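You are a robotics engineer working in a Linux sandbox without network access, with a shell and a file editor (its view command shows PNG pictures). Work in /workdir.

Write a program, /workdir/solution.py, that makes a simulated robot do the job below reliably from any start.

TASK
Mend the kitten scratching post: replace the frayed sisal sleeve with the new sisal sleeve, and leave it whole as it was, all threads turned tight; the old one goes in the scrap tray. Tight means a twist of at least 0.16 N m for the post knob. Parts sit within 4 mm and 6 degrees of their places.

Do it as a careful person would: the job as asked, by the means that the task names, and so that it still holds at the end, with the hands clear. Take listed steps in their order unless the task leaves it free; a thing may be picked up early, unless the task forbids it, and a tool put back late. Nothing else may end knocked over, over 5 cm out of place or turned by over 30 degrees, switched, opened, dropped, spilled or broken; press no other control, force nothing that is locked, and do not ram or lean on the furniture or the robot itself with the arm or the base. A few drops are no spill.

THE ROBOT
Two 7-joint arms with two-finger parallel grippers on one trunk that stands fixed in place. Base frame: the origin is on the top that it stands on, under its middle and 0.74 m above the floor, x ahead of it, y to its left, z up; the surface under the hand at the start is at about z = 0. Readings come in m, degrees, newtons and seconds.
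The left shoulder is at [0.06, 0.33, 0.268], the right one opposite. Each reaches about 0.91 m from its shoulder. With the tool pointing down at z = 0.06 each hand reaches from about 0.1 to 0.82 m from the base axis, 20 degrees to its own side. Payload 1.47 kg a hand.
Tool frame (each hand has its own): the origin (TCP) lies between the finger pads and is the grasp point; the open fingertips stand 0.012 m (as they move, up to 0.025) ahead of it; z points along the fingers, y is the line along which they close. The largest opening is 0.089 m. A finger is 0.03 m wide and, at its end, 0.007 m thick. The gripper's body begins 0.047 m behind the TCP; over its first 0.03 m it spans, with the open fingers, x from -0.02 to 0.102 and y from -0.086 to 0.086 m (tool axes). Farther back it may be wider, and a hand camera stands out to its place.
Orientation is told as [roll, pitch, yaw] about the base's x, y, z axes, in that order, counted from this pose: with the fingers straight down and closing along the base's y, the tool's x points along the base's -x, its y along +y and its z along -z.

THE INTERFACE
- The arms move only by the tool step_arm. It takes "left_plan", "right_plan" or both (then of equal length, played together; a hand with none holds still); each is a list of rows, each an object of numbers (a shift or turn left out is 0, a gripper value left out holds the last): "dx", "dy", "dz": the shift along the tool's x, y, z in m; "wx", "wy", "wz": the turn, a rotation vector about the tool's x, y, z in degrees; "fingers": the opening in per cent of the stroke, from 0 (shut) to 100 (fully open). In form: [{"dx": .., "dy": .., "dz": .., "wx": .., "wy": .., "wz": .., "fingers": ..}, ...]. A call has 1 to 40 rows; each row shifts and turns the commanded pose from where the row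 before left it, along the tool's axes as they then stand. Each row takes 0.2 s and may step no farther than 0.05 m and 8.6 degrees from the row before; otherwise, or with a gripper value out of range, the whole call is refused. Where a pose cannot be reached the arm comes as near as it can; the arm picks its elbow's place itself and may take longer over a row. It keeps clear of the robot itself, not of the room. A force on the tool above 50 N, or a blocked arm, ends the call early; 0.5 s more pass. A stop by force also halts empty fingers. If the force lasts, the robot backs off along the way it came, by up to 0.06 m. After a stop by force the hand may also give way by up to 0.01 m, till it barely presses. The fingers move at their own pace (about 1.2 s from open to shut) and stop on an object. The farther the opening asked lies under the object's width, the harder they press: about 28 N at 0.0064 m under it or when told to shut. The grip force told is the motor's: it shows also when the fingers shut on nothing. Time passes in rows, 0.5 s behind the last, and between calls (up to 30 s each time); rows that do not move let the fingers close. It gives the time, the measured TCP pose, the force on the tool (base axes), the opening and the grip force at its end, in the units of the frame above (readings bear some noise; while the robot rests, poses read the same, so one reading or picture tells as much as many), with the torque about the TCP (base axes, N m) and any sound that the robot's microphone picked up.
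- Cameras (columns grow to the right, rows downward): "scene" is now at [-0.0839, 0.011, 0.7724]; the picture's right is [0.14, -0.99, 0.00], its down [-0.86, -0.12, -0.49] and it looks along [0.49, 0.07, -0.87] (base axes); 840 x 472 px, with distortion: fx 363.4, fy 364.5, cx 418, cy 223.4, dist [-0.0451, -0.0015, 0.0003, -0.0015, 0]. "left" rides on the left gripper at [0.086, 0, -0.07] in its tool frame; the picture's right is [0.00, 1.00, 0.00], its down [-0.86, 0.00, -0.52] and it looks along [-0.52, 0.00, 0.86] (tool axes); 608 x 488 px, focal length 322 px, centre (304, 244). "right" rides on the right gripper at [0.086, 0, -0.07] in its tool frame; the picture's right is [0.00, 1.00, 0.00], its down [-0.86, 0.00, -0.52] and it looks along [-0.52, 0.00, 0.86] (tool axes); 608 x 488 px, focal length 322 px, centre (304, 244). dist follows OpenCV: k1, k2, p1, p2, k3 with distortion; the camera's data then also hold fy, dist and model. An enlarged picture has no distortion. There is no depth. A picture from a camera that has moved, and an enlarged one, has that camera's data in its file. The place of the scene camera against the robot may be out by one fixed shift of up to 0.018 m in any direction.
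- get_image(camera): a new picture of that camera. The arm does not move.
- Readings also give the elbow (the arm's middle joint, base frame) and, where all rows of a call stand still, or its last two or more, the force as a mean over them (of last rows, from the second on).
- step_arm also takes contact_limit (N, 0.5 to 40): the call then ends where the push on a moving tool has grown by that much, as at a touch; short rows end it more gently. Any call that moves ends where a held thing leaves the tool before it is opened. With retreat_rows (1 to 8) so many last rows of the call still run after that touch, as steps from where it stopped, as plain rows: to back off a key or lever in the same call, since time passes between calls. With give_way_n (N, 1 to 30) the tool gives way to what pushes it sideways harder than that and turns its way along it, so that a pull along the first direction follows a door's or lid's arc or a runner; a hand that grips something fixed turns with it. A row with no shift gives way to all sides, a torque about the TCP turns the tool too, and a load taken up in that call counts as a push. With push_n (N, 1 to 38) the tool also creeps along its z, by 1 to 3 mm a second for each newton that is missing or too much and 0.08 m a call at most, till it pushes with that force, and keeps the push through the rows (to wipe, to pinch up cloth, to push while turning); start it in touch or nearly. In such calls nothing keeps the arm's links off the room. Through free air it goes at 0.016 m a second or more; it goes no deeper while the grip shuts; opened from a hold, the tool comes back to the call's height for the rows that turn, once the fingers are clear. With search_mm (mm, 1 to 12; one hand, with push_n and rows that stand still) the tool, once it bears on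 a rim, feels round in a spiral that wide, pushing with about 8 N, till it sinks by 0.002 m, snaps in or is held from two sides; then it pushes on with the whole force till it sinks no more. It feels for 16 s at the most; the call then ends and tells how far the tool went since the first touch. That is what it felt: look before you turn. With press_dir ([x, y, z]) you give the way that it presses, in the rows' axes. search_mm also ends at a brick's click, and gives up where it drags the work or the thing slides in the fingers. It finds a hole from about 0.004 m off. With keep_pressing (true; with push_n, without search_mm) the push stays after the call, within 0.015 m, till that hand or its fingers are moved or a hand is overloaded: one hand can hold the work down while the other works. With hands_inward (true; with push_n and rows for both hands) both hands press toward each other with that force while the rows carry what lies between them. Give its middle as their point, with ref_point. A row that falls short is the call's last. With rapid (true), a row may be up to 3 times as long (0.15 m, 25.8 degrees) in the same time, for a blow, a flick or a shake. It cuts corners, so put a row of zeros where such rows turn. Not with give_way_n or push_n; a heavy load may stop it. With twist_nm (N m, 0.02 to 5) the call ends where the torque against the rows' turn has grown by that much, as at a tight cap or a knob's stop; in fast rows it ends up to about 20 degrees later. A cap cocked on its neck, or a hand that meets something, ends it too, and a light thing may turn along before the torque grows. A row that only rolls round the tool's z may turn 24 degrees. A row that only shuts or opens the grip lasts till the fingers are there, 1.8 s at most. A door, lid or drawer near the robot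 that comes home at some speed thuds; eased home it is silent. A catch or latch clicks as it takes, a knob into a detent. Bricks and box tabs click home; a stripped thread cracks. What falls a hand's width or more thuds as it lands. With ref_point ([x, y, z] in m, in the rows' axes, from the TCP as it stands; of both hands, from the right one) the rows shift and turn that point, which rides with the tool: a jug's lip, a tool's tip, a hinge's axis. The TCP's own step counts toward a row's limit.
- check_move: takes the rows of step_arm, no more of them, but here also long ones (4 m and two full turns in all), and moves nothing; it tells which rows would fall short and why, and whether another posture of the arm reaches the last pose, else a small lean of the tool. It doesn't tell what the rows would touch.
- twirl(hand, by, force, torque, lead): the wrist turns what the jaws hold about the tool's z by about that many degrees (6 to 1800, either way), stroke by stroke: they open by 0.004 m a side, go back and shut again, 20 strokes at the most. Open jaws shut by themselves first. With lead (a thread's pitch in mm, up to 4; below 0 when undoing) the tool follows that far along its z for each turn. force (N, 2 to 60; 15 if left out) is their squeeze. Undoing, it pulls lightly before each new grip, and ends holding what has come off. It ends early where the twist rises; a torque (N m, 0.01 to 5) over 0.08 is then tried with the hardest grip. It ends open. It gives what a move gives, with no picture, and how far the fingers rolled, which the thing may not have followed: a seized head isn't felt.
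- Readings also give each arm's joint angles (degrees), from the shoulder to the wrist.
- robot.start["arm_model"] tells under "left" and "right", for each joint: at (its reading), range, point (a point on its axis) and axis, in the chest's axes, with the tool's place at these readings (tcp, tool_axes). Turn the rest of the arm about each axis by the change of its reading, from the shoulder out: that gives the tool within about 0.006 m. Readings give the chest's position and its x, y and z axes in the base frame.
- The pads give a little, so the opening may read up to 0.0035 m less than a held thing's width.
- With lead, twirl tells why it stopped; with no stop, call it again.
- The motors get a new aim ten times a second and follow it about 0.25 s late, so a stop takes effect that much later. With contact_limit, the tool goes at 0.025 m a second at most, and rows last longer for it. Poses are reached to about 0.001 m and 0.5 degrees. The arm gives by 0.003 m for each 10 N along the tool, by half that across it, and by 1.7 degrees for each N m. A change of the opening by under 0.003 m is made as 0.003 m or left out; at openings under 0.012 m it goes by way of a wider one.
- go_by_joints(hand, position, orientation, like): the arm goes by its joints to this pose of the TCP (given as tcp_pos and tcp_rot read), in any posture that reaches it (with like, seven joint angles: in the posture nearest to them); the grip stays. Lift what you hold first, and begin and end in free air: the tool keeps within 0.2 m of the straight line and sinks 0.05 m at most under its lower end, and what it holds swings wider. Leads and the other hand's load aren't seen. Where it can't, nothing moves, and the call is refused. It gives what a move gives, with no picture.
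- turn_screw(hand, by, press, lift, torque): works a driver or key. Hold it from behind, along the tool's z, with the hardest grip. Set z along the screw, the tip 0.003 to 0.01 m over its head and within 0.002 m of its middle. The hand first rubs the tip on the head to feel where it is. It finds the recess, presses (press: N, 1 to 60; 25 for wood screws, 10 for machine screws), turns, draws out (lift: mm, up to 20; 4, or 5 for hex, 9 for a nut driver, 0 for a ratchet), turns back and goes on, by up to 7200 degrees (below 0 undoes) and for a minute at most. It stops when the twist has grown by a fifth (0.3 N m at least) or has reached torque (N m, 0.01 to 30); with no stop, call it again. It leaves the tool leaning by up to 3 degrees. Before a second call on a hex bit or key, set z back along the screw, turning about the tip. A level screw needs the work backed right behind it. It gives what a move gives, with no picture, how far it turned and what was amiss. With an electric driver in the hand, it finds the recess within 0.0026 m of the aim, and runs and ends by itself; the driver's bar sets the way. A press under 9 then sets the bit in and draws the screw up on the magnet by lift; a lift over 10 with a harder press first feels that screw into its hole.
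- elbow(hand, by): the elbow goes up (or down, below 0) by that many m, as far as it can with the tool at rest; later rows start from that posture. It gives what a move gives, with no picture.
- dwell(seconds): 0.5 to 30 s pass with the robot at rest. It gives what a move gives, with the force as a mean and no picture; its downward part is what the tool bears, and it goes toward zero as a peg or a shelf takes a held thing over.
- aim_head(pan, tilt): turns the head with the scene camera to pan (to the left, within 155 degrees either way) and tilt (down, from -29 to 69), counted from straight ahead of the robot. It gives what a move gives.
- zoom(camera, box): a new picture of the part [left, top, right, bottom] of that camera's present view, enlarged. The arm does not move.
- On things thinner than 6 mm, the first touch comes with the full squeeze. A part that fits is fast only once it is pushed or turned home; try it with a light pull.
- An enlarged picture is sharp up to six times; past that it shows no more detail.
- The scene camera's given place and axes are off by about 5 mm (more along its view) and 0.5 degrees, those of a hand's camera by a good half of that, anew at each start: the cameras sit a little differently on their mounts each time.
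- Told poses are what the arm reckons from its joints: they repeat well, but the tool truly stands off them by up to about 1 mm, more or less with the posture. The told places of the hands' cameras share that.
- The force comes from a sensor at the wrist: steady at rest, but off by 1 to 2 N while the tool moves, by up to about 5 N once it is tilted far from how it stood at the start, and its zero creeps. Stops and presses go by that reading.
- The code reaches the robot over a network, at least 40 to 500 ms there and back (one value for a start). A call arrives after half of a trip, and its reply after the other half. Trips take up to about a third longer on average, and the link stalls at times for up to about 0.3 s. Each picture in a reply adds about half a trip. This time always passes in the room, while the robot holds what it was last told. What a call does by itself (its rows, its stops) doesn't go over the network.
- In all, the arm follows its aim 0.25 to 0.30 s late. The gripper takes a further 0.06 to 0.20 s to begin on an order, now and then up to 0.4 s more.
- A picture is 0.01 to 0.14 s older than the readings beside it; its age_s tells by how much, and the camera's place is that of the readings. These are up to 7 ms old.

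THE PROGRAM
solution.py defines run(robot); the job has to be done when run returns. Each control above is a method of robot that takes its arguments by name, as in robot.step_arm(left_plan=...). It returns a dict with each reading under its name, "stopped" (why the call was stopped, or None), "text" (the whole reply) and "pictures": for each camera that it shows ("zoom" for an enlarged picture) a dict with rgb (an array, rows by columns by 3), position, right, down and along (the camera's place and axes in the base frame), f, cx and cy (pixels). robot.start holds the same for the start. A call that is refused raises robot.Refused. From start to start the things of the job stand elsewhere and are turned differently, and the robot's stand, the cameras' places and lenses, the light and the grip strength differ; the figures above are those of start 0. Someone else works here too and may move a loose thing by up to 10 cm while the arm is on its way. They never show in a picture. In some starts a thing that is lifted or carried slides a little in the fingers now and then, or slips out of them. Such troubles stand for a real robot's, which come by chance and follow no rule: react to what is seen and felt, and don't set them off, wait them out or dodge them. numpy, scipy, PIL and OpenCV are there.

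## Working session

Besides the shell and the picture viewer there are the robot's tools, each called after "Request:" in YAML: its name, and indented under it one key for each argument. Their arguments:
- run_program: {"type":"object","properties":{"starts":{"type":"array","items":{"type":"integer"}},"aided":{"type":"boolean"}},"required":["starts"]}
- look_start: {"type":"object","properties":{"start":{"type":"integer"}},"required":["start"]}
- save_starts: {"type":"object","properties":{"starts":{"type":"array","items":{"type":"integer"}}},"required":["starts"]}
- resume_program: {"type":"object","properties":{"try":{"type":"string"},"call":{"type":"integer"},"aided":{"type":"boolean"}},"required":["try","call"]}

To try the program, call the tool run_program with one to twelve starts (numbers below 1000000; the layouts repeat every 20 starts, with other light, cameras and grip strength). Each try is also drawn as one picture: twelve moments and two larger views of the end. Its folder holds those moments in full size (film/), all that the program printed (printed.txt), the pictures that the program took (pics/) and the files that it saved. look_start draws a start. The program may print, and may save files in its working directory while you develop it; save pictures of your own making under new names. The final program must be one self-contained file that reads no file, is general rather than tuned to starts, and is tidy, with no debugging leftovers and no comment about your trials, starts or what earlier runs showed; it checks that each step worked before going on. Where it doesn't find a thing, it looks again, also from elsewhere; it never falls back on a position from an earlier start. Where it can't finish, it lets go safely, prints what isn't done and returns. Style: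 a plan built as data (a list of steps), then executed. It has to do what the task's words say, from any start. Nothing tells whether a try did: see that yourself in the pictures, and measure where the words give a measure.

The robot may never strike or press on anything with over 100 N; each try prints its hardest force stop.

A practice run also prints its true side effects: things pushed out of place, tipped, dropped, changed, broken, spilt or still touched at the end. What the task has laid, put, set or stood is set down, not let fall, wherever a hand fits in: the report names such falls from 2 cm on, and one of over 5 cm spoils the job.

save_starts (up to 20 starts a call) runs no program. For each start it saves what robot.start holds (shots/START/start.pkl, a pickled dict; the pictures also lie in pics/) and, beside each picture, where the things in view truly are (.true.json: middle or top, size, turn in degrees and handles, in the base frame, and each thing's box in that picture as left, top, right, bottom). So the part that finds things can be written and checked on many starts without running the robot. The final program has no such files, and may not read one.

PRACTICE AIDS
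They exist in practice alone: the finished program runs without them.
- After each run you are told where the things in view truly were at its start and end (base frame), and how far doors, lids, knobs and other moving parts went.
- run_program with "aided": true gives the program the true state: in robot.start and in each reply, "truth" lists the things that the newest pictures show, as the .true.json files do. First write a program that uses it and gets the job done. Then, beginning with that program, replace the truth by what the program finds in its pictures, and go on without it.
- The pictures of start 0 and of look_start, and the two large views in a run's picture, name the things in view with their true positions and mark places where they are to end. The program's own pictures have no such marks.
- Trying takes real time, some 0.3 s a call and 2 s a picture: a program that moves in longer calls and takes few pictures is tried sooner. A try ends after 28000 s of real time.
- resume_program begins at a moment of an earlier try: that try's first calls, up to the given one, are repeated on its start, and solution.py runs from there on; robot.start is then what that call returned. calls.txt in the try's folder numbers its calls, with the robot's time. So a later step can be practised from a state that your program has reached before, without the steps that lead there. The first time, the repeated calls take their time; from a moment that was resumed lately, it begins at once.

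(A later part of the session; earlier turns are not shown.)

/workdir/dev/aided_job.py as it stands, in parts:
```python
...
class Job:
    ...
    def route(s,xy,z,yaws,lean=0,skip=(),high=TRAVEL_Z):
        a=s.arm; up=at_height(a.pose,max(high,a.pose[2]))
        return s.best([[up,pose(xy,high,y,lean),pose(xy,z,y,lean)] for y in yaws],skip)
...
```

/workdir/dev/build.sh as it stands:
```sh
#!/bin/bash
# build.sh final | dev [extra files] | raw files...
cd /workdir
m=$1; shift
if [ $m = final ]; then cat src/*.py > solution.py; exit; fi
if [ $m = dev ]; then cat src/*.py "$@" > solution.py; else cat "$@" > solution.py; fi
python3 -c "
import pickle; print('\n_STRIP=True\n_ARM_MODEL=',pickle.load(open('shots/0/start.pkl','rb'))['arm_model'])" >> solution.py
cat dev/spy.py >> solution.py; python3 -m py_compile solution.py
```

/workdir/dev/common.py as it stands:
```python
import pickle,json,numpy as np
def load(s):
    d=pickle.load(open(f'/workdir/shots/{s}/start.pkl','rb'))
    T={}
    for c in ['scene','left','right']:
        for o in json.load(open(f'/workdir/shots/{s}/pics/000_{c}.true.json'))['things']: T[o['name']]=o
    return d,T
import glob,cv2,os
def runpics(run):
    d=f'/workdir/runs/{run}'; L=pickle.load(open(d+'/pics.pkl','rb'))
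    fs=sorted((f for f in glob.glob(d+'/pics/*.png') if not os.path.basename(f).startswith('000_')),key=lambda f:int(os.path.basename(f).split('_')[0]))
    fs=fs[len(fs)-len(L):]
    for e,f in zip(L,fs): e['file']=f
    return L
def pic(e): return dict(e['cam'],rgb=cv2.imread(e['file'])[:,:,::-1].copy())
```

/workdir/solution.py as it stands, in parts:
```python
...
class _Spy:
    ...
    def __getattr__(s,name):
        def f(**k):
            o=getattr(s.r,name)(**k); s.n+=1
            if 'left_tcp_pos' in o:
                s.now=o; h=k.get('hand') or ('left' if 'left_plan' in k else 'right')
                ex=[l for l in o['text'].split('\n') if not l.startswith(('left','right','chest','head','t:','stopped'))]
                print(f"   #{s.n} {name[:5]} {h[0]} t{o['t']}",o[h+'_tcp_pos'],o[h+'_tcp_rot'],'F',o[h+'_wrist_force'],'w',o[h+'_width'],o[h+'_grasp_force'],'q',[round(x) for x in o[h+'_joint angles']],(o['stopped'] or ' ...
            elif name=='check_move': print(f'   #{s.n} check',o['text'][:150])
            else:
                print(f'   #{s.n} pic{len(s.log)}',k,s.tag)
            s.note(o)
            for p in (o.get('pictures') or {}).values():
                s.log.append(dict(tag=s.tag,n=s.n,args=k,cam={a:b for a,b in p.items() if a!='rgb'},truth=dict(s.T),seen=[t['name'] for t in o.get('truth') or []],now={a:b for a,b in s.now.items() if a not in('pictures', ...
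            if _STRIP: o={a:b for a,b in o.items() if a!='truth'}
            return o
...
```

```bash
cd /workdir && grep -n "twirl\|T post knob" runs/007_start1/log.txt | cut -c1-260 | head -12; cp -r src /workdir/dev/src_old && cat > src/1_head.py <<'E'
"""Mend the kitten scratching post: swap its frayed sisal sleeve for the new one.

The post is a loose foot with a rod. On the rod sit, from below, the sleeve, an oak ring, a brush ring
and a toy arm; a knob on a threaded stud holds them. PLAN, at the end of this file, lists the steps.

Lengths are in metres and angles in degrees. A tool pose is [x, y, z, yaw, lean]: at lean 0 the fingers
point down, and above 0 they point toward the heading yaw, with the hand's camera beneath them.
"""
from dataclasses import dataclass

import cv2
import numpy as np
from scipy.optimize import least_squares
from scipy.spatial import Delaunay
from scipy.spatial.transform import Rotation

# --------------------------------------------------------------------------------------------- things

ROD_RADIUS, ROD_TOP, STUD_TOP = 0.01, 0.242, 0.257
BALL_RADIUS, BALL_REACH, BALL_RISE = 0.014, 0.066, 0.0185
THREAD_PITCH_MM, THREAD_LENGTH = 1.25, 0.007
TIGHT_NM = 0.25
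STROKE = 0.089
TOUCH_N = 4.5


@dataclass(frozen=True)
class Slab:
    """A thing with a rectangular ground plan. Its place is the middle of its top."""
    name: str
    half: tuple         # half its length and width
    corner: float       # radius of its corners
    top: float


@dataclass(frozen=True)
class Part:
    """A part of the post. Its place is the middle of its round body."""
    name: str
    width: float        # between the jaws
    radius: float
    bore: float         # radius of its hole
    height: float
    seat: float         # z of its underside on the post
    grip: float         # distance of the grasp point from its middle
    lean: float = 0.0   # of the hand that holds it upright

    @property
    def opening(self):
        return min(self.width + 0.026, STROKE)


BOARD = Slab("board", (0.275, 0.1), 0.01, 0.01)
FOOT = Slab("post's foot", (0.09, 0.09), 0.02, 0.032)
TRAY = Slab("scrap tray", (0.093, 0.07), 0.012, 0.042)
LEAFLET = Slab("leaflet", (0.21, 0.0965), 0.0, 0.265)
TRAY_FLOOR = 0.014

KNOB = Part("post knob", 0.036, 0.018, 0.0, 0.028, 0.243, 0.015)
TOY = Part("toy arm", 0.046, 0.023, 0.012, 0.015, 0.228, 0.018)
BRUSH = Part("brush ring", 0.051, 0.027, 0.012, 0.03, 0.198, 0.012)
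OAK = Part("oak ring", 0.055, 0.029, 0.012, 0.016, 0.182, 0.0215)
OLD = Part("frayed sleeve", 0.052, 0.027, 0.012, 0.15, 0.032, 0.05, 50.0)
NEW = Part("new sleeve", 0.052, 0.027, 0.012, 0.15, 0.032, 0.05, 50.0)
TOY_BALLS = np.array([[BALL_REACH, 0, BALL_RISE], [-BALL_REACH, 0, BALL_RISE]])


class Trouble(Exception):
    """Something did not go as it should."""


class Slipped(Trouble):
    """The held part has left the fingers."""


class NoWay(Trouble):
    """There is no clear route to a pose."""


# ------------------------------------------------------------------------------------------- geometry

def wrap(angle, period=360.0):
    """The angle brought to within half a period of zero."""
    return (angle + period / 2) % period - period / 2


def heading(yaw):
    yaw = np.radians(yaw)
    return np.stack([np.cos(yaw), np.sin(yaw)], -1)


def bearing(vector):
    return np.degrees(np.arctan2(vector[..., 1], vector[..., 0]))


def norm(vectors):
    return np.linalg.norm(vectors, axis=-1)


def unit(vectors):
    return vectors / np.maximum(norm(vectors), 1e-12)[..., None]


def grid(*values):
    """Rows with every combination of the values."""
    return np.stack(np.meshgrid(*values, indexing="ij"), -1).reshape(-1, len(values))


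def pose(xy, z, yaw, lean=0.0):
    return np.array([xy[0], xy[1], z, yaw, lean], float)


def at_height(tool_pose, z):
    return pose(tool_pose, z, *tool_pose[3:])


def raised(tool_pose, by):
    return at_height(tool_pose, tool_pose[2] + by)


def tool_axes(yaw, lean):
    """The tool's axes, as columns in the base frame."""
    yaw, lean = np.broadcast_arrays(np.radians(yaw), np.radians(lean))
    cy, sy, cl, sl = np.cos(yaw), np.sin(yaw), np.cos(lean), np.sin(lean)
    columns = [[-cl * cy, -cl * sy, -sl], [-sy, cy, 0 * cy], [sl * cy, sl * sy, -cl]]
    return np.stack([np.stack(column, -1) for column in columns], -1)


@dataclass(frozen=True, eq=False)
class Place:
    """A point with axes (as columns), or an array of such."""
    centre: np.ndarray
    axes: np.ndarray

    @classmethod
    def at(cls, xy, z, yaw=0.0, roll=0.0):
        """Rolled about its own x, which points along the heading yaw."""
        x, y, z, yaw, roll = np.broadcast_arrays(*np.asarray(xy, float).T, z, yaw, roll)
        turn = Rotation.from_euler("xz", np.stack([roll, yaw], -1), degrees=True)
        return cls(np.stack([x, y, z], -1), turn.as_matrix())

    @property
    def xy(self):
        return self.centre[..., :2]

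    @property
    def z(self):
        return self.centre[..., 2]

    @property
    def axis(self):
        return self.axes[..., 2]

    @property
    def yaw(self):
        return bearing(self.axes[..., 0])

    @property
    def tilt(self):
        return np.degrees(np.arccos(np.clip(self.axis[..., 2], -1, 1)))

    def __getitem__(self, index):
        return Place(self.centre[index], self.axes[index])

    def __matmul__(self, other):
        return Place(self.centre + (self.axes @ other.centre[..., None])[..., 0], self.axes @ other.axes)

    def inverse(self):
        return Place(-self.axes.T @ self.centre, self.axes.T)

    def points(self, local):
        return self.centre[..., None, :] + local @ np.swapaxes(self.axes, -1, -2)


def half_height(part, axis):
    """How far the part's round body reaches under its middle, with its axis pointing this way."""
    return abs(axis[..., 2]) * part.height / 2 + norm(axis[..., :2]) * part.width / 2


def part_balls(part, place):
    """Balls [x, y, z, radius] that cover the part."""
    if part is TOY:
        local, radii = np.vstack([TOY_BALLS, TOY_BALLS * [0.6, 0, 0], [0, 0, 0]]), [0.022] * 5
    else:
        spread = max(part.height / 2 - 0.015, 0)
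        local = grid([0], [0], np.linspace(-spread, spread, 1 + int(spread / 0.015)))
        radii = [part.radius + 0.003] * len(local)
    return np.column_stack([place.points(local), radii])


def corners(slab, place):
    return place.points(np.array([[1, 1, 0], [-1, 1, 0], [-1, -1, 0], [1, -1, 0]]) * [*slab.half, 0])


def block(xy, top, half=(0.0, 0.0), yaw=0.0, radius=0.0):
    """An upright obstacle on the table: a rectangle grown by a radius."""
    return [xy[0], xy[1], *heading(yaw), *half, radius, top]


def blocks_of(thing, place):
    """Blocks that cover the thing."""
    if isinstance(thing, Part):
        top = place.z + half_height(thing, place.axis) + (0.025 if thing is TOY else 0)
        return [block(ball, top, radius=ball[3]) for ball in part_balls(thing, place)]
    if thing is TRAY:
        ends = corners(TRAY, place)
        return [block((a + b) / 2, TRAY.top, (norm(a - b) / 2, 0), bearing(a - b), 0.003)
                for a, b in zip(ends, np.roll(ends, 1, 0))]
    if thing is LEAFLET:
        return [block(place.xy + 0.067 * step * heading(place.yaw + 90), LEAFLET.top * (step + 0.2),
                      np.subtract(LEAFLET.half, (0, 0.067 * step)), place.yaw) for step in np.arange(5) / 5]
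    return [block(place.xy, thing.top, thing.half, place.yaw)]


def outside(points, blocks):
    """How far each point lies outside the ground plan of each block (below 0: inside)."""
    x, y, cos, sin, half_u, half_v, radius, _ = np.asarray(blocks).T
    dx, dy = points[..., 0, None] - x, points[..., 1, None] - y
    u, v = abs(dx * cos + dy * sin) - half_u, abs(dy * cos - dx * sin) - half_v
    return np.hypot(np.maximum(u, 0), np.maximum(v, 0)) + np.minimum(np.maximum(u, v), 0) - radius


def clearance(points, blocks):
    """The distance of each point from the nearest block."""
    aside, above = outside(points, blocks), points[..., 2, None] - np.asarray(blocks)[:, 7]
    gap = np.hypot(np.maximum(aside, 0), np.maximum(above, 0)) + np.minimum(np.maximum(aside, above), 0)
    return gap.min(-1)


E
cat > src/3_arm.py <<'E'
# ----------------------------------------------------------------------------------------------- arms

class Link:
    """The robot and its latest readings."""

    def __init__(self, robot):
        self.robot, self.now = robot, robot.start

    def call(self, name, **arguments):
        try:
            reply = getattr(self.robot, name)(**arguments)
        except self.robot.Refused as refusal:
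            raise Trouble(f"{name} was refused: {refusal}") from refusal
        if "left_tcp_pos" in reply:
            self.now = reply
        return reply


def finger_balls(opening):
    """Balls [x, y, z, radius] in the tool frame that cover the fingers and the palm."""
    side = opening / 2 + 0.004
    finger = np.array([[0.006, side, 0.013, 0.006], [-0.006, side, 0.013, 0.006], [0, side + 0.003, -0.012, 0.014],
                       [0, side + 0.014, -0.05, 0.022]])
    return np.vstack([finger, finger * [1, -1, 1, 1], [0, 0, -0.068, 0.021]])


class Arm:
    """One arm: its kinematics, the rehearsal of routes, and checked moves."""

    # Balls in the tool frame that cover the hand behind its fingers, with the camera.
    HAND = np.array([[0, 0.045, -0.09, 0.03], [0, -0.045, -0.09, 0.03], [0, 0, -0.118, 0.04], [0, 0, -0.16, 0.045],
                     [0, 0, -0.205, 0.045], [0, 0, -0.25, 0.05], [0.092, 0, -0.08, 0.026], [0.06, 0, -0.11, 0.018]])
    LINK_RADIUS = 0.07

    def __init__(self, link, side):
        self.link, self.side = link, side
        model, chest = link.robot.start["arm_model"][side], np.array(link.now["chest position"])
        self.zero, self.limits = np.radians(model["at"]), np.radians(model["range"])
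        self.points, self.axes = np.array(model["point"]) + chest, unit(np.array(model["axis"]))
        self.home = Place(np.array(model["tcp"]) + chest, np.array(model["tool_axes"]).T)
        self.shoulder = self.points[0, :2]
        self.aim = self.tool

    def reading(self, name):
        return np.array(self.link.now[f"{self.side}_{name}"], float)

    @property
    def joints(self):
        return np.radians(self.reading("joint angles"))[None]

    @property
    def tool(self):
        """The tool's place as it is read."""
        turn = Rotation.from_euler("xyz", self.reading("tcp_rot"), degrees=True).as_matrix()
        return Place(self.reading("tcp_pos"), turn @ np.diag([-1.0, 1.0, -1.0]))

    @property
    def pose(self):
        """The pose that the arm was last told to hold."""
        yaw = bearing(self.aim.axes[:, 1]) - 90
        lean = np.degrees(np.arctan2(self.aim.axis[:2] @ heading(yaw), -self.aim.axis[2]))
        rolled = -np.sign(self.axes[6] @ self.home.axis) * self.reading("joint angles")[6]
        expected = self.easy_yaw(self.aim.xy) + rolled
        return pose(self.aim.xy, self.aim.z, expected + wrap(yaw - expected), lean)

    def easy_yaw(self, xy):
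        """The yaw at which the wrist is in the middle of its range over this place."""
        return bearing(np.asarray(xy)[..., :2] - self.shoulder) + 180

    def unwound(self, poses):
        """The poses with their yaw counted so that the wrist need not pass its stop."""
        poses = np.array(poses, float)
        easy = self.easy_yaw(poses)
        poses[..., 3] = easy + wrap(poses[..., 3] - easy)
        return poses

    def forward(self, joints):
        """Points and axes of the joints, and the tool's place, for rows of joint angles."""
        turn, shift = np.tile(np.eye(3), (len(joints), 1, 1)), np.zeros((len(joints), 3))
        points, axes = [], []
        for point, axis, angles in zip(self.points, self.axes, (joints - self.zero).T):
            points.append(turn @ point + shift)
            axes.append(turn @ axis)
            turn = turn @ Rotation.from_rotvec(angles[:, None] * axis).as_matrix()
            shift = points[-1] - turn @ point
        return np.stack(points, 1), np.stack(axes, 1), Place(shift, turn) @ self.home

    def balls(self, joints, front):
        """Centres and radii of the front balls (fingers and load), then of balls that cover hand and forearm."""
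        points, _, tool = self.forward(joints)
        hand = np.vstack([front, self.HAND])
        share = np.linspace(0, 1, 5)[:, None]
        forearm = points[:, None, 5] * (1 - share) + points[:, None, 3] * share
        return np.concatenate([tool.points(hand[:, :3]), forearm], 1), np.r_[hand[:, 3], [self.LINK_RADIUS] * 5]

    def body(self):
        """Balls that cover the whole arm as it stands."""
        centres, radii = self.balls(self.joints, finger_balls(self.reading("width")))
        points = self.forward(self.joints)[0][0]
        upper = np.vstack([np.linspace([*self.shoulder, 0.05], points[1], 5), np.linspace(points[1], points[3], 6)])
        return np.vstack([np.column_stack([centres[0], radii]), np.insert(upper, 3, self.LINK_RADIUS, 1)])

    def follow(self, joints, poses):
        """The least change of the joints that brings the tool to nearby poses, and what is left to go."""
        wanted = tool_axes(poses[:, 3], poses[:, 4])
        for _ in range(3):
            points, axes, tool = self.forward(joints)
            askew = Rotation.from_matrix(wanted @ tool.axes.transpose(0, 2, 1)).as_rotvec()
            error = np.hstack([poses[:, :3] - tool.centre, askew])
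            effect = np.concatenate([np.cross(axes, tool.centre[:, None] - points), axes], 2)
            damped = effect.transpose(0, 2, 1) @ effect + 1e-4 * np.eye(6)
            joints = joints + np.clip(effect @ np.linalg.solve(damped, error[..., None]), -0.5, 0.5)[..., 0]
        return joints, norm(error[:, :3])

    def rehearse(self, routes, front, blocks, other=None):
        """A cost for each route, by its nearness to obstacles and joint stops; infinite where it can't be taken.

        On an upright leg the front balls may come near the table and whatever stands right beneath the tool.
        """
        routes, blocks = self.unwound(routes), np.array(blocks)
        joints, start = np.tile(self.joints, (len(routes), 1)), np.tile(self.pose, (len(routes), 1))
        others = other.body() if other else None
        gaps, margins, misses, length = [], [], [], 0
        for end in routes.transpose(1, 0, 2):
            upright = norm((end - start)[:, :2]) < 0.02
            beside = blocks[(outside(end[upright], blocks) > 0.005).all(0)]
            steps = int(np.max(abs(end - start) / [0.025, 0.025, 0.03, 15, 15])) + 1
            for share in np.linspace(0, 1, steps + 1)[1:]:
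                joints, miss = self.follow(joints, start + share * (end - start))
                centres, radii = self.balls(joints, front)
                gap = np.minimum(clearance(centres, blocks), centres[..., 2])
                if gaps:
                    gap[upright, :len(front)] = clearance(centres[upright, :len(front)], beside)
                if other:
                    gap = np.minimum(gap, (norm(centres[:, :, None] - others[:, :3]) - others[:, 3]).min(-1))
                gaps.append(gap - radii)
                margins.append(np.degrees(np.minimum(joints - self.limits[:, 0], self.limits[:, 1] - joints)))
                misses.append(miss)
            length = length + norm((end - start) / [1, 1, 1, 600, 600])
            start = end
        gap, margin = np.min(gaps[1:], 0), np.min(margins, 0)
        cost = np.exp(-gap / 0.015).sum(1) + 2 * np.exp(-np.maximum(margin, 0) / 20).sum(1) + 0.3 * length
        possible = ((gap > np.minimum(0.002, gaps[0] - 0.002)).all(1) & (np.max(misses, 0) < 0.002)
                    & (margin > np.minimum(4, margins[0] - 1)).all(1))
        return np.where(possible, cost, np.inf)

    def routes(self, goals, rise):
        """Ways to each goal that end with a descent by rise: direct, or over a higher middle stretch."""
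        here, routes = self.pose, []
        for goal in self.unwound(goals):
            entry = raised(goal, rise)
            for z, inset in ((0.0, 0.3), (0.2, 0.0), (0.33, 0.0), (0.33, 0.3), (0.42, 0.0), (0.42, 0.3), (0.42, 0.5)):
                middle = here + inset * (entry - here), entry + inset * (here - entry)
                routes.append([here, *(at_height(stop, max(z, stop[2])) for stop in middle), entry, goal])
        return np.array(routes)

    def rows(self, poses):
        """The rows that lead from the commanded pose through these poses."""
        rows, before = [], self.aim
        for target in poses:
            after = Place(target[:3], tool_axes(*target[3:]))
            step = before.inverse() @ after
            numbers = np.r_[step.centre, Rotation.from_matrix(step.axes).as_rotvec(degrees=True)]
            rows.append(dict(zip(("dx", "dy", "dz", "wx", "wy", "wz"), numbers.tolist())))
            before = after
        return rows

    def path(self, route, stride, turn, ease):
        """Poses along the route, at most a stride and a turn apart; with ease, each leg starts and ends slowly."""
        poses, start = [], self.pose
        for end in self.unwound(route):
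            if norm(end[:2] - start[:2]) < 0.05 and abs(wrap(end[3] - start[3])) < 30:
                end[3] = start[3] + wrap(end[3] - start[3])
            length = max(norm(end[:3] - start[:3]) / stride, norm(end[3:] - start[3:]) / turn, 0.1)
            ramp = [1 / 3, 2 / 3] if ease and length > 2 else [1 / 2] if ease and length > 0.5 else []
            paces = np.array(ramp + [1] * int(np.ceil(length - len(ramp))) + ramp[::-1])
            poses += [start + share * (end - start) for share in np.cumsum(paces) / paces.sum()]
            start = end
        return poses

    def can_take(self, route):
        """Whether the robot itself finds the route within its reach."""
        rows = self.rows(self.path(route, 0.2, 60, ease=False))
        try:
            return "would fall short" not in self.link.call("check_move", **{f"{self.side}_plan": rows})["text"]
        except Trouble:
            return False

    def act(self, name, **arguments):
        """A call after which the commanded pose is known only from the readings; gives why it stopped."""
        stopped = self.link.call(name, **arguments)["stopped"] or ""
        self.aim = self.tool
        return stopped

    def move(self, *route, speed=0.2, opening=None, touch=None):
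        """Go through the route. With touch (N), end at a contact and tell whether there was one."""
        poses = self.path(route, 0.2 * speed, 8.0, ease=touch is None)
        options = {} if touch is None else {"contact_limit": touch}
        for first in range(0, len(poses), 40):
            batch = poses[first:first + 40]
            rows = self.rows(batch)
            if opening is not None:
                rows[0]["fingers"] = min(100.0, 100 * opening / STROKE)
            stopped = self.act("step_arm", **{f"{self.side}_plan": rows}, **options)
            if "left the tool" in stopped:
                raise Slipped("the part has left the fingers")
            if touch is not None and "as was asked" in stopped:
                return True
            if stopped:
                raise Trouble(f"the {self.side} arm {stopped}")
            wanted = tool_axes(*batch[-1][3:])
            off, askew = self.aim.centre - batch[-1][:3], Rotation.from_matrix(wanted.T @ self.aim.axes).as_rotvec()
            if norm(off) > 0.004 or norm(askew) > np.radians(2):
                raise Trouble(f"the {self.side} arm fell short of its pose")
            self.aim = Place(batch[-1][:3] + 0.25 * off, wanted @ Rotation.from_rotvec(0.25 * askew).as_matrix())
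        return False

    def fingers(self, opening):
        """Drive the jaws to this opening."""
        self.link.call("step_arm", **{f"{self.side}_plan": [{"fingers": min(100.0, 100 * opening / STROKE)}]})


E
```

```text
19:   #17 twirl r t109.8 [0.2904, 0.0703, 0.2754] [-0.1, 0.0, 29.9] F [0.0, -0.4, 0.0] w 0.0545 0.0 q [28, -4, 32, 112, 2, 71, -151]  fingers rolled: -870.0 strokes: 6
20:      T post knob [0.29, 0.07, 0.26] 53.0 0
21:   #18 twirl r t173.2 [0.2894, 0.0697, 0.2771] [0.1, -0.2, 30.1] F [0.0, -0.4, -0.3] w 0.0533 0.0 q [32, -4, 27, 113, 2, 71, -151]  fingers rolled: -720.0 strokes: 5
22:      T post knob [0.29, 0.07, 0.262] 53.0 0
23:   #19 twirl r t233.6 [0.2901, 0.0694, 0.2835] [-0.4, 0.8, 29.6] F [-0.3, -0.4, -0.8] w 0.0353 28.2 q [34, -3, 26, 110, 1, 73, -151] it has come off its thread and is still held fingers rolled: -720.0 strokes: 5
24:      T post knob [0.29, 0.069, 0.269] 52.0 0
26:      T post knob [0.29, 0.069, 0.27] 52.0 0
28:      T post knob [0.29, 0.069, 0.282] 52.0 1
33:      T post knob [0.337, -0.237, 0.326] 126.0 1
35:      T post knob [0.34, -0.263, 0.03] 103.0 1
38:      T post knob [0.34, -0.262, 0.014] 103.0 1
40:      T post knob [0.341, -0.262, 0.014] 103.0 0
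```

```bash
cd /workdir && git mv 2>/dev/null; mv src/3_arm.py src/2_arm.py && cat > src/5_job.py <<'E'
# ------------------------------------------------------------------------------------------------ job

LEAST_LEAN = -60.0
PROBES = [np.zeros(2)] + [size * heading(angle) for size, count in ((1.0, 6), (1.85, 12))
                          for angle in sorted(np.arange(count) * 360 / count, key=lambda angle: abs(wrap(angle, 180)))]


def most_lean(part):
    """Beyond this lean the hand's camera would meet the table beside the part."""
    return max(30.0, part.lean + 15)


def rod_rise(part):
    """How far over its seat a part is clear of the stud."""
    return STUD_TOP + 0.03 - part.seat


def grasps(part, place, extra_leans=(0,)):
    """Tool poses at which to take the part, each followed by the lean that would then hold it upright."""
    options = []
    either_end = part not in (KNOB, TOY)
    for axis in [axis for axis in (place.axis, -place.axis) if axis[2] > -0.3] if either_end else [place.axis]:
        if part is TOY:
            yaws = place.yaw + np.array([0, 180])
        elif norm(axis[:2]) < 0.1:
            yaws = place.yaw + np.arange(0, 360, 45 if part is KNOB else 36)
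        else:
            yaws = bearing(axis) + np.array([0, 180])
        for yaw, extra in grid(yaws, extra_leans):
            slope = wrap(np.degrees(np.arctan2(axis[:2] @ heading(yaw), axis[2])) - 30) + 30
            lean = np.clip(part.lean - slope, LEAST_LEAN, most_lean(part)) + extra
            tcp = place.centre + part.grip * (axis if part.lean else -tool_axes(yaw, lean)[:, 2])
            options.append([*tcp, yaw, lean, lean + slope])
    return np.array(options)


class Job:
    """The skills that the steps of the plan use. One arm works at a time while the other one rests."""

    def __init__(self, robot):
        link = Link(robot)
        self.arm, self.other = Arm(link, "right"), Arm(link, "left")
        self.bench = Bench(link, [self.arm, self.other])
        self.held = None        # the part in the fingers
        self.grasp = None       # its place in the tool frame

    # ---- moving about

    def front(self, opening=None):
        """Balls in the tool frame that cover the fingers and what they hold."""
        if self.held:
            return np.vstack([finger_balls(self.held.opening), part_balls(self.held, self.grasp)])
        return finger_balls(opening or self.arm.reading("width"))

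    def travel(self, goals, rise=0.0, opening=None):
        """Go to a pose by rise over the goal that is best to reach; gives that goal."""
        routes = self.arm.routes(goals, rise)
        costs = self.arm.rehearse(routes, self.front(opening), self.bench.blocks(), self.other)
        for _ in range(20):
            best = np.argmin(costs)
            if not np.isfinite(costs[best]):
                break
            if self.arm.can_take(routes[best]):
                self.arm.move(*routes[best, 1:-1], speed=0.15 if self.held else 0.22, opening=opening)
                return routes[best, -1]
            costs[(routes[:, -1] == routes[best, -1]).all(1)] += 1
            costs[best] = np.inf
        raise NoWay(f"the {self.arm.side} arm has no clear way")

    def rest(self):
        """Take the working arm aside, out of the other's way and of the scene camera's view."""
        places = [self.arm.shoulder + 0.38 * heading(angle * np.sign(self.arm.shoulder[1])) for angle in (50, 60)]
        if norm(self.arm.aim.xy - places).min() > 0.01:
            self.travel([pose(xy, 0.48, self.arm.easy_yaw(xy)) for xy in places])

    def change_arms(self):
        self.rest()
        self.arm, self.other = self.other, self.arm

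    def reach(self, goals, rise=0.0, opening=STROKE, onward=None):
        """Like travel, with the arm that better suits the goals and the onward poses that are to follow."""
        def cost(arm, poses, descent):
            return arm.rehearse(arm.routes(poses, descent), self.front(opening), self.bench.blocks()).min()

        efforts = {arm: cost(arm, goals, rise) + (min(cost(arm, onward, 0.2), 50) if onward else 0) + extra
                   for arm, extra in ((self.arm, 0.0), (self.other, 0.5))}
        for arm in sorted(efforts, key=efforts.get):
            if np.isfinite(efforts[arm]):
                if arm is not self.arm:
                    self.change_arms()
                try:
                    return self.travel(goals, rise, opening)
                except NoWay:
                    continue
        raise NoWay("neither arm has a clear way")

    def lower(self, goal, beyond=0.0, speed=0.025):
        """Go down to the goal, and by beyond past it, or until a touch; gives how far over the goal that ends."""
        self.arm.move(raised(goal, -beyond), speed=speed, touch=TOUCH_N)
        return self.arm.aim.z - goal[2]

    def rise(self):
        """Go straight up until the fingers and their load are over whatever stands beneath them."""
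        front, blocks = self.front(), np.array(self.bench.blocks())
        lowest = (self.arm.aim.points(front[:, :3])[:, 2] - front[:, 3]).min()
        top = blocks[outside(self.arm.aim.centre, blocks) < 0.02, -1].max(initial=TRAY.top)
        self.arm.move(raised(self.arm.pose, max(top + 0.012 - lowest, 0)), speed=0.06)

    def hover(self, goal):
        """Shift, at the present height, to right over the goal."""
        self.arm.move(at_height(goal, self.arm.aim.z), speed=0.06)

    # ---- taking parts up

    def find(self, part):
        """The part's place. One that is not known is looked for from more and more sides."""
        views = []
        for xy in [] if part in self.bench.places else self.bench.lookouts(part):
            try:
                self.reach([pose(xy, 0.36, yaw, -20) for yaw in range(0, 360, 30)])
            except NoWay:
                continue
            views.append(self.bench.eyes.hand(self.arm))
            if self.bench.search(part, views):
                break
        if part not in self.bench.places:
            raise Trouble(f"the {part.name} is nowhere to be seen")
        return self.bench.places[part]

    def approach(self, part, onward=None):
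        """Put the open fingers round the part; gives the lean at which they would hold it upright."""
        for _ in range(5):
            place = self.find(part)
            if part is TOY and place.tilt > 50:
                self.tip_upright(place)
                continue
            on_post = part in self.bench.stack
            rise = rod_rise(part) if on_post else 0.075
            try:
                goal = self.reach(grasps(part, place)[:, :5], rise, part.opening, onward)
            except NoWay:
                leans = (0,) if on_post else (0, 25, -25)
                goal = self.reach(grasps(part, place, leans)[:, :5], rise, part.width + 0.012, onward)
            if not self.bench.confirm(part, self.arm):
                continue
            options = grasps(part, self.bench.places[part], (0, 25, -25))
            changes = norm(wrap(options[:, :5] - goal) / [0.015, 0.015, 0.015, 15, 15])
            if changes.min() < 1:
                *goal, upright = options[np.argmin(changes)]
                self.hover(goal)
                if self.lower(goal) > 0.004:
                    raise Trouble(f"the fingers met something on their way to the {part.name}")
                return upright
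        raise Trouble(f"the {part.name} is not where it was seen")

    def tip_upright(self, place):
        """Push the toy arm that lies on its side over, so that it stands on its underside."""
        away = -unit(place.axis[:2])
        start = place.xy - 0.03 * away
        goal = self.reach([pose(start, place.z + 0.034, place.yaw + turn) for turn in (0, 180)], 0.05, 0.013)
        if self.lower(goal) < 0.004:
            self.arm.move(pose(place.xy + 0.02 * away, *goal[2:]), speed=0.02, touch=TOUCH_N)
        self.rise()
        self.bench.forget(TOY)

    def check_grip(self, part):
        if abs(self.arm.reading("width") - part.width - 0.001) > 0.0045 or self.arm.reading("grasp_force") < 8:
            raise Slipped(f"the fingers do not hold the {part.name}")

    def lift(self, part, upright):
        """Lift the part that the fingers have shut on."""
        self.check_grip(part)
        place = self.bench.forget(part)
        turn = place.yaw - self.arm.pose[3] if part is TOY else 0.0
        axes = tool_axes(0.0, upright).T @ Place.at((0, 0), 0, turn).axes
        self.held, self.grasp = part, Place(part.grip * (-axes[:, 2] if part.lean else np.array([0, 0, 1])), axes)
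        self.rise()
        self.check_hold()

    def check_hold(self):
        """Feel and see how the part now sits in the fingers."""
        self.check_grip(self.held)
        self.grasp = self.bench.in_hand(self.held, self.grasp, self.arm)

    def pick(self, part, onward=None):
        if not self.held:
            upright = self.approach(part, onward)
            self.arm.fingers(part.width - 0.009)
            self.lift(part, upright)

    def take(self, part, onward):
        """End with the part held the way it is mounted. One that lay wrong is set down better and taken anew."""
        for _ in range(4):
            self.pick(part, onward)
            if self.holds_well():
                return
            self.park()
        raise Trouble(f"the {part.name} does not come to sit well in the fingers")

    def upright_lean(self):
        """The lean at which the held part stands upright."""
        return np.degrees(np.arctan2(-self.grasp.axis[0], -self.grasp.axis[2]))

    def holds_well(self):
        return abs(self.upright_lean() - self.held.lean) < 10 and abs(norm(self.grasp.centre) - self.held.grip) < 0.012

    # ---- putting parts down

    def carrying(self, xy, floor, yaw, lean):
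        """The tool pose at which the held part rests at this place."""
        turned = Place(np.zeros(3), tool_axes(yaw, lean)) @ self.grasp
        return pose(xy - turned.xy, floor + half_height(self.held, turned.axis) - turned.z, yaw, lean)

    def release(self, place):
        """Let go of the part, which rests at this place, and draw the hand off."""
        part, self.held = self.held, None
        self.bench.note(part, place)
        self.arm.fingers(part.opening)
        self.rise()
        if not self.bench.confirm(part, self.arm):
            raise Trouble(f"the {part.name} did not stay where it was put")

    def set_down(self, goal):
        if self.lower(raised(goal, 0.01)) > 0.004 or self.lower(goal, 0.012, speed=0.01) < -0.011:
            self.check_grip(self.held)
            raise Trouble(f"the {self.held.name} did not come to rest at the right height")
        self.release(self.arm.aim @ self.grasp)

    def park(self):
        """Set the held part down on a free spot: upright or, where the hand can't lean so far, a quarter turn off."""
        leans = wrap(self.upright_lean() + np.array([0, -90, 90, 180]))
        lean = next(lean for lean in leans if LEAST_LEAN - 6 < lean < most_lean(self.held) + 6)
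        self.set_down(self.travel([self.carrying(xy, 0.0, yaw, lean) for xy in self.bench.free_spots(self.held)
                                   for yaw in range(0, 360, 45)], 0.06))

    def thread_on(self, part):
        """Take the part over the post and let it down till it is seated, feeling round for the rod if need be."""
        foot = self.bench.places[FOOT]
        yaws = self.bench.seat(part).yaw + np.arange(0, 360, 180 if part is TOY else 36)
        self.take(part, [pose(foot.xy, part.seat + part.height / 2 + part.grip, yaw, part.lean) for yaw in yaws])

        def seated(yaw):
            turn = (Place(np.zeros(3), tool_axes(0.0, self.upright_lean())) @ self.grasp).yaw
            z = part.seat + (THREAD_LENGTH if part is KNOB else 0.0)
            return self.carrying(self.bench.places[FOOT].xy, z, yaw - turn, self.upright_lean())

        if part is KNOB:
            yaws = self.arm.easy_yaw(foot.xy) + np.array([-20, 0, 20])
        goal = self.travel([seated(yaw) for yaw in yaws], rod_rise(part))
        self.bench.look_over()
        self.check_hold()
        goal = min((seated(yaw) for yaw in yaws), key=lambda option: abs(wrap(option[3] - goal[3])))
        if norm(goal[:2] - self.arm.aim.xy) > 0.02 or not self.holds_well():
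            raise Trouble(f"the {part.name} is out of line with the post")
        self.hover(goal)
        rim, pitch = (THREAD_LENGTH, 0.0018) if part is KNOB else (ROD_TOP - part.seat, 0.0028)
        self.lower(raised(goal, rim + 0.003))
        for probe in PROBES:
            shifted = pose(goal[:2] + norm(probe) * heading(goal[3] + bearing(probe)), *goal[2:])
            self.hover(shifted)
            if self.lower(raised(shifted, rim), 0.009, speed=0.008) < -0.004:
                break
            self.check_grip(part)
            self.arm.move(raised(self.arm.pose, 0.003), speed=0.02)
        else:
            raise Trouble(f"the {part.name} does not find the rod")
        if part is not KNOB:
            if self.lower(raised(shifted, 0.005)) > 0.01 or self.lower(shifted, 0.008, speed=0.008) > 0.01:
                raise Trouble(f"the {part.name} sticks on the rod")
        self.check_grip(part)

    def twirl(self, by, torque):
        """Turn the knob until the robot stops for a reason; gives that reason."""
        for _ in range(7):
            stopped = self.arm.act("twirl", hand=self.arm.side, by=by, force=20, torque=torque,
                                   lead=float(np.sign(by)) * THREAD_PITCH_MM)
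            if stopped:
                return stopped
        raise Trouble("the post knob turns without end")

    # ---- steps; each can be begun again after a trouble

    def survey(self):
        self.withdraw()
        self.bench.survey()

    def calibrate(self):
        """Look at the toy arm's balls from two sides and heights with each hand, to learn how the cameras sit."""
        post, views = self.bench.places[FOOT].xy, []
        for _ in range(2):
            self.change_arms()
            for z, turn in ((0.44, -90), (0.33, -90), (0.33, 90), (0.44, 90)):
                try:
                    self.travel([pose(post, z, self.arm.easy_yaw(post) + turn)], opening=STROKE)
                except NoWay:
                    continue
                views.append(self.bench.eyes.hand(self.arm))
        self.bench.calibrate(views)
        self.bench.search(NEW, views)

    def unscrew(self, part):
        if part in self.bench.stack:
            upright = self.approach(part)
            stopped = self.twirl(-1800, 0.6)
            if "come off" not in stopped:
                raise Trouble(f"undoing the {part.name}: {stopped}")
            self.lift(part, upright)
        self.lay_aside(part)

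    def lay_aside(self, part):
        if not self.bench.is_aside(part):
            self.pick(part)
            self.park()

    def scrap(self, part):
        tray = self.bench.places[TRAY]
        turns = np.array([0, 180, -12, 12, 168, 192])
        self.take(part, [pose(tray.xy + part.grip * heading(yaw), 0.05, yaw, part.lean - 90) for yaw in tray.yaw + turns])
        for _ in range(3):
            goal = self.travel([self.carrying(tray.xy, TRAY_FLOOR, yaw, self.upright_lean() - 90)
                                for yaw in tray.yaw + turns], 0.075)
            expected = Place(goal[:3], tool_axes(*goal[3:])) @ self.grasp
            self.bench.look_over(self.arm)
            self.check_hold()
            tray, actual = self.bench.places[TRAY], Place(goal[:3], tool_axes(*goal[3:])) @ self.grasp
            if norm(actual.xy - tray.xy) < 0.005 and norm(actual.axis - expected.axis) < 0.05:
                return self.set_down(goal)
        raise Trouble(f"the {part.name} is out of line with the tray")

    def mount(self, part):
        self.thread_on(part)
        self.release(self.bench.seat(part))

    def screw_on(self, part):
        if part in self.bench.stack:
            self.approach(part)
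        else:
            self.thread_on(part)
        self.held = None
        self.bench.note(part, self.bench.seat(part))
        stopped = self.twirl(1800, TIGHT_NM)
        if "rose to the torque" not in stopped:
            raise Trouble(f"tightening the {part.name}: {stopped}")
        self.held = part
        self.release(self.bench.seat(part))

    def withdraw(self):
        self.change_arms()
        self.change_arms()

    def make_safe(self):
        """After a trouble: set down what is still held, and lift the open hand clear."""
        try:
            if self.held:
                self.check_grip(self.held)
                self.rise()
                self.check_hold()
                self.park()
        except Slipped:
            self.bench.last_seen[self.held], self.held = self.arm.aim.xy, None
        self.arm.fingers(self.arm.reading("width") + (0.03 if self.arm.reading("width") < 0.06 else 0.0))
        self.rise()


# ----------------------------------------------------------------------------------------------- plan

PLAN = [
    ("find the post, the tray and the leaflet", Job.survey),
    ("measure the post and the cameras", Job.calibrate),
    ("find the new sleeve", Job.find, NEW),
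    ("unscrew the post knob and lay it aside", Job.unscrew, KNOB),
    ("lay the toy arm aside", Job.lay_aside, TOY),
    ("lay the brush ring aside", Job.lay_aside, BRUSH),
    ("lay the oak ring aside", Job.lay_aside, OAK),
    ("lay the frayed sleeve in the scrap tray", Job.scrap, OLD),
    ("put the new sleeve on", Job.mount, NEW),
    ("put the oak ring back", Job.mount, OAK),
    ("put the brush ring back", Job.mount, BRUSH),
    ("put the toy arm back", Job.mount, TOY),
    ("screw the post knob on tight", Job.screw_on, KNOB),
    ("take the hands clear", Job.withdraw),
]
ATTEMPTS = 5


def attempt(job, title, skill, *arguments):
    """Run a skill; tells whether it worked."""
    try:
        skill(job, *arguments)
    except Trouble as trouble:
        print(f"{title}: {trouble}")
        return False
    return True


def run(robot):
    job = Job(robot)
    for index, step in enumerate(PLAN):
        for _ in range(ATTEMPTS):
            if attempt(job, *step):
                break
            attempt(job, "let go safely", Job.make_safe)
        else:
            attempt(job, *PLAN[-1])
            print("Not done: " + "; ".join(title for title, *_ in PLAN[index:]))
            return
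    print("The scratching post is mended.")
E
cat > dev/truth_bench.py <<'E'
TRUE={KNOB:'post knob',TOY:'toy arm',BRUSH:'grooming brush ring',OAK:'oak ring',OLD:'frayed sisal sleeve',NEW:'new sisal sleeve',TRAY:'scrap tray',LEAFLET:'scratching post leaflet'}
class Bench:
    def __init__(s,link,arms):
        s.link=link; s.arms=arms; s.places={}; s.last_seen={}; s.eyes=s; s.T=link.robot.T
    def pic(s,tag,cam): s.link.robot.tag=tag; return s.link.call('get_image',camera=cam)['pictures'][cam]
    def hand(s,arm): return s.pic('hand',arm.side)
    def zoom(s,tag,c,r):
        p=s.link.robot.start['pictures']['scene'] if not hasattr(s,'sc') else s.sc
        d=np.array(c)-p['position']; z=d@p['along']; u=p['cx']+p['f']*(d@p['right'])/z; v=p['cy']+p['f']*(d@p['down'])/z; k=p['f']*r/z
        s.link.robot.tag=tag
        try: s.link.call('zoom',camera='scene',box=[int(max(u-k,0)),int(max(v-k,0)),int(min(u+k,839)),int(min(v+k,471))])
        except Trouble as e: print('  ',e)
    def true(s,p):
        t=s.T[TRUE[p]]; tilt=t.get('tilt',0)
        if 8<tilt<172: return None
        return Place.at(t['centre'][:2],t['centre'][2] if isinstance(p,Part) else p.top,t['yaw']+(90 if p is TRAY else 0),180*(tilt>90))
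    def survey(s):
        s.sc=s.pic('survey','scene')
        for p in TRUE:
            if p is not NEW: s.places[p]=s.true(p)
        t=s.places[TOY]; s.places[FOOT]=Place.at(t.xy,FOOT.top,t.yaw); s.places[BOARD]=Place.at(t.xy,BOARD.top,t.yaw)
        s.zoom('survey_zoom',[*t.xy,.1],.33)
    def calibrate(s,views): pass
    def seat(s,p): f=s.places[FOOT]; return Place.at(f.xy,p.seat+p.height/2,f.yaw)
    @property
    def stack(s): return [p for p,q in s.places.items() if isinstance(p,Part) and norm(q.xy-s.places[FOOT].xy)<.012]
    def note(s,p,place): s.places[p]=place
    def forget(s,p): q=s.places.pop(p); s.last_seen[p]=q.xy; return q
    def look_over(s,arm=None):
        s.zoom('foot',s.places[FOOT].centre+[0,0,.08],.17); s.pic('over','scene')
        if arm: s.pic('over',arm.side)
        s.places[TRAY]=s.true(TRAY)
    def confirm(s,p,arm):
        s.pic('confirm '+p.name,arm.side); s.zoom('confirm '+p.name,s.places[p].centre,.12); q=s.true(p)
        if q is None or norm(q.centre-s.places[p].centre)>.03: print('MOVED',p.name); s.forget(p); return False
        s.places[p]=q; return True
    def in_hand(s,p,g,arm):
        s.pic('held '+p.name,arm.side); t=s.T[TRUE[p]]; c=(arm.tool.inverse()@Place(np.array(t['centre']),np.eye(3))).centre
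        print('  inhand',p.name,np.round(1000*(c-g.centre),1),t['tilt'])
        return Place(c,g.axes) if norm(c-g.centre)>.002 else g
    def lookouts(s,p): f=s.places[FOOT]; return f.points(np.array([[.2,0,0],[-.2,0,0],[0,.12,0],[0,-.1,0]]))[:,:2]
    def search(s,p,views):
        if len(views)<4: return False
        s.pic('search '+p.name,'scene'); s.zoom('search '+p.name,s.places[FOOT].centre,.35); q=s.true(p)
        if q is None: raise RuntimeError('lying '+p.name)
        s.places[p]=q; return True
    def blocks(s):
        robot=[block((0,0),.12,radius=.06),block((-.01,0),.9,radius=.03)]+[block(a.shoulder,.33,radius=.085) for a in s.arms]
        return robot+[b for t,q in s.places.items() for b in blocks_of(t,q)]
    def is_aside(s,p): return p in s.places and outside(s.places[p].centre,blocks_of(BOARD,s.places[BOARD]))[0]>.04
    def free_spots(s,p):
        known=np.vstack([corners(t,s.places[t])[:,:2] for t in (BOARD,LEAFLET)]+[a.shoulder for a in s.arms])
        spots=grid(np.arange(.1,.7,.02),np.arange(-.4,.41,.02)); spots=spots[Delaunay(known).find_simplex(spots)>=0]
        B=np.array(s.blocks()); room=(outside(spots,B)-np.where(B[:,-1]>.1,.07,.02)).min(1)-(.08 if p is TOY else p.radius)
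        merit=np.minimum(room,.02)*5-norm(spots-s.places[FOOT].xy); out=[]
        while len(out)<8 and (room>0).any():
            i=np.argmax(np.where(room>0,merit,-9)); out.append(spots[i]); room[norm(spots-spots[i])<.07]=0
        print('  spots',np.round(out,2).tolist())
        return out
_att=attempt
def attempt(job,title,*a): print('==',title,job.bench.link.now['t']); return _att(job,title,*a)
E
dev/build.sh dev dev/truth_bench.py && python3 - <<'E'
import sys; sys.path.insert(0,'/workdir/dev'); sys.path.insert(0,'/workdir')
from common import *
from solution import *
for st in range(20):
    d,T=load(st)
    class R: start=d
    R.T=T
    j=Job(R); b=j.bench
    try:
        for p in TRUE: b.places[p]=b.true(p)
    except KeyError as e: print(st,e); continue
    t=b.places[TOY]; b.places[FOOT]=Place.at(t.xy,FOOT.top,t.yaw); b.places[BOARD]=Place.at(t.xy,BOARD.top,t.yaw)
    print(st,t.xy,b.places[LEAFLET].xy); b.free_spots(KNOB); b.free_spots(TOY)
E
```

```text
0 'scrap tray'
1 [0.29 0.07] [0.591 0.112]
  spots [[0.12, 0.12], [0.14, -0.08], [0.1, -0.14], [0.44, 0.18], [0.44, 0.26], [0.44, -0.18], [0.24, -0.26], [0.44, 0.34]]
  spots []
2 [0.29 0.02] [ 0.56  -0.032]
  spots [[0.12, 0.12], [0.12, -0.12], [0.44, 0.26], [0.24, -0.3]]
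  spots []
3 [0.24 0.17] [0.508 0.151]
  spots [[0.1, 0.16], [0.24, -0.16], [0.36, -0.16], [0.16, -0.16], [0.38, -0.06], [0.3, -0.2], [0.1, -0.12], [0.22, -0.24]]
  spots []
4 'scrap tray'
5 'scrap tray'
6 'scratching post leaflet'
7 [0.29 0.12] [0.575 0.168]
  spots [[0.12, 0.12], [0.14, -0.08], [0.1, -0.14], [0.44, -0.12], [0.28, -0.22], [0.44, 0.34], [0.2, -0.2]]
  spots []
8 [0.29 0.07] [0.545 0.155]
  spots [[0.12, 0.12], [0.14, -0.08], [0.1, -0.14], [0.46, -0.16], [0.24, -0.26]]
  spots []
9 'scrap tray'
10 'scrap tray'
11 'scrap tray'
12 'scrap tray'
13 'scrap tray'
14 'scrap tray'
15 [0.29 0.02] [ 0.601 -0.05 ]
  spots [[0.44, 0.06], [0.12, 0.12], [0.12, -0.12], [0.44, -0.02], [0.44, 0.14], [0.46, 0.22], [0.28, -0.3], [0.42, -0.28]]
  spots []
16 'scrap tray'
17 'scrap tray'
18 'scrap tray'
19 'scrap tray'
```

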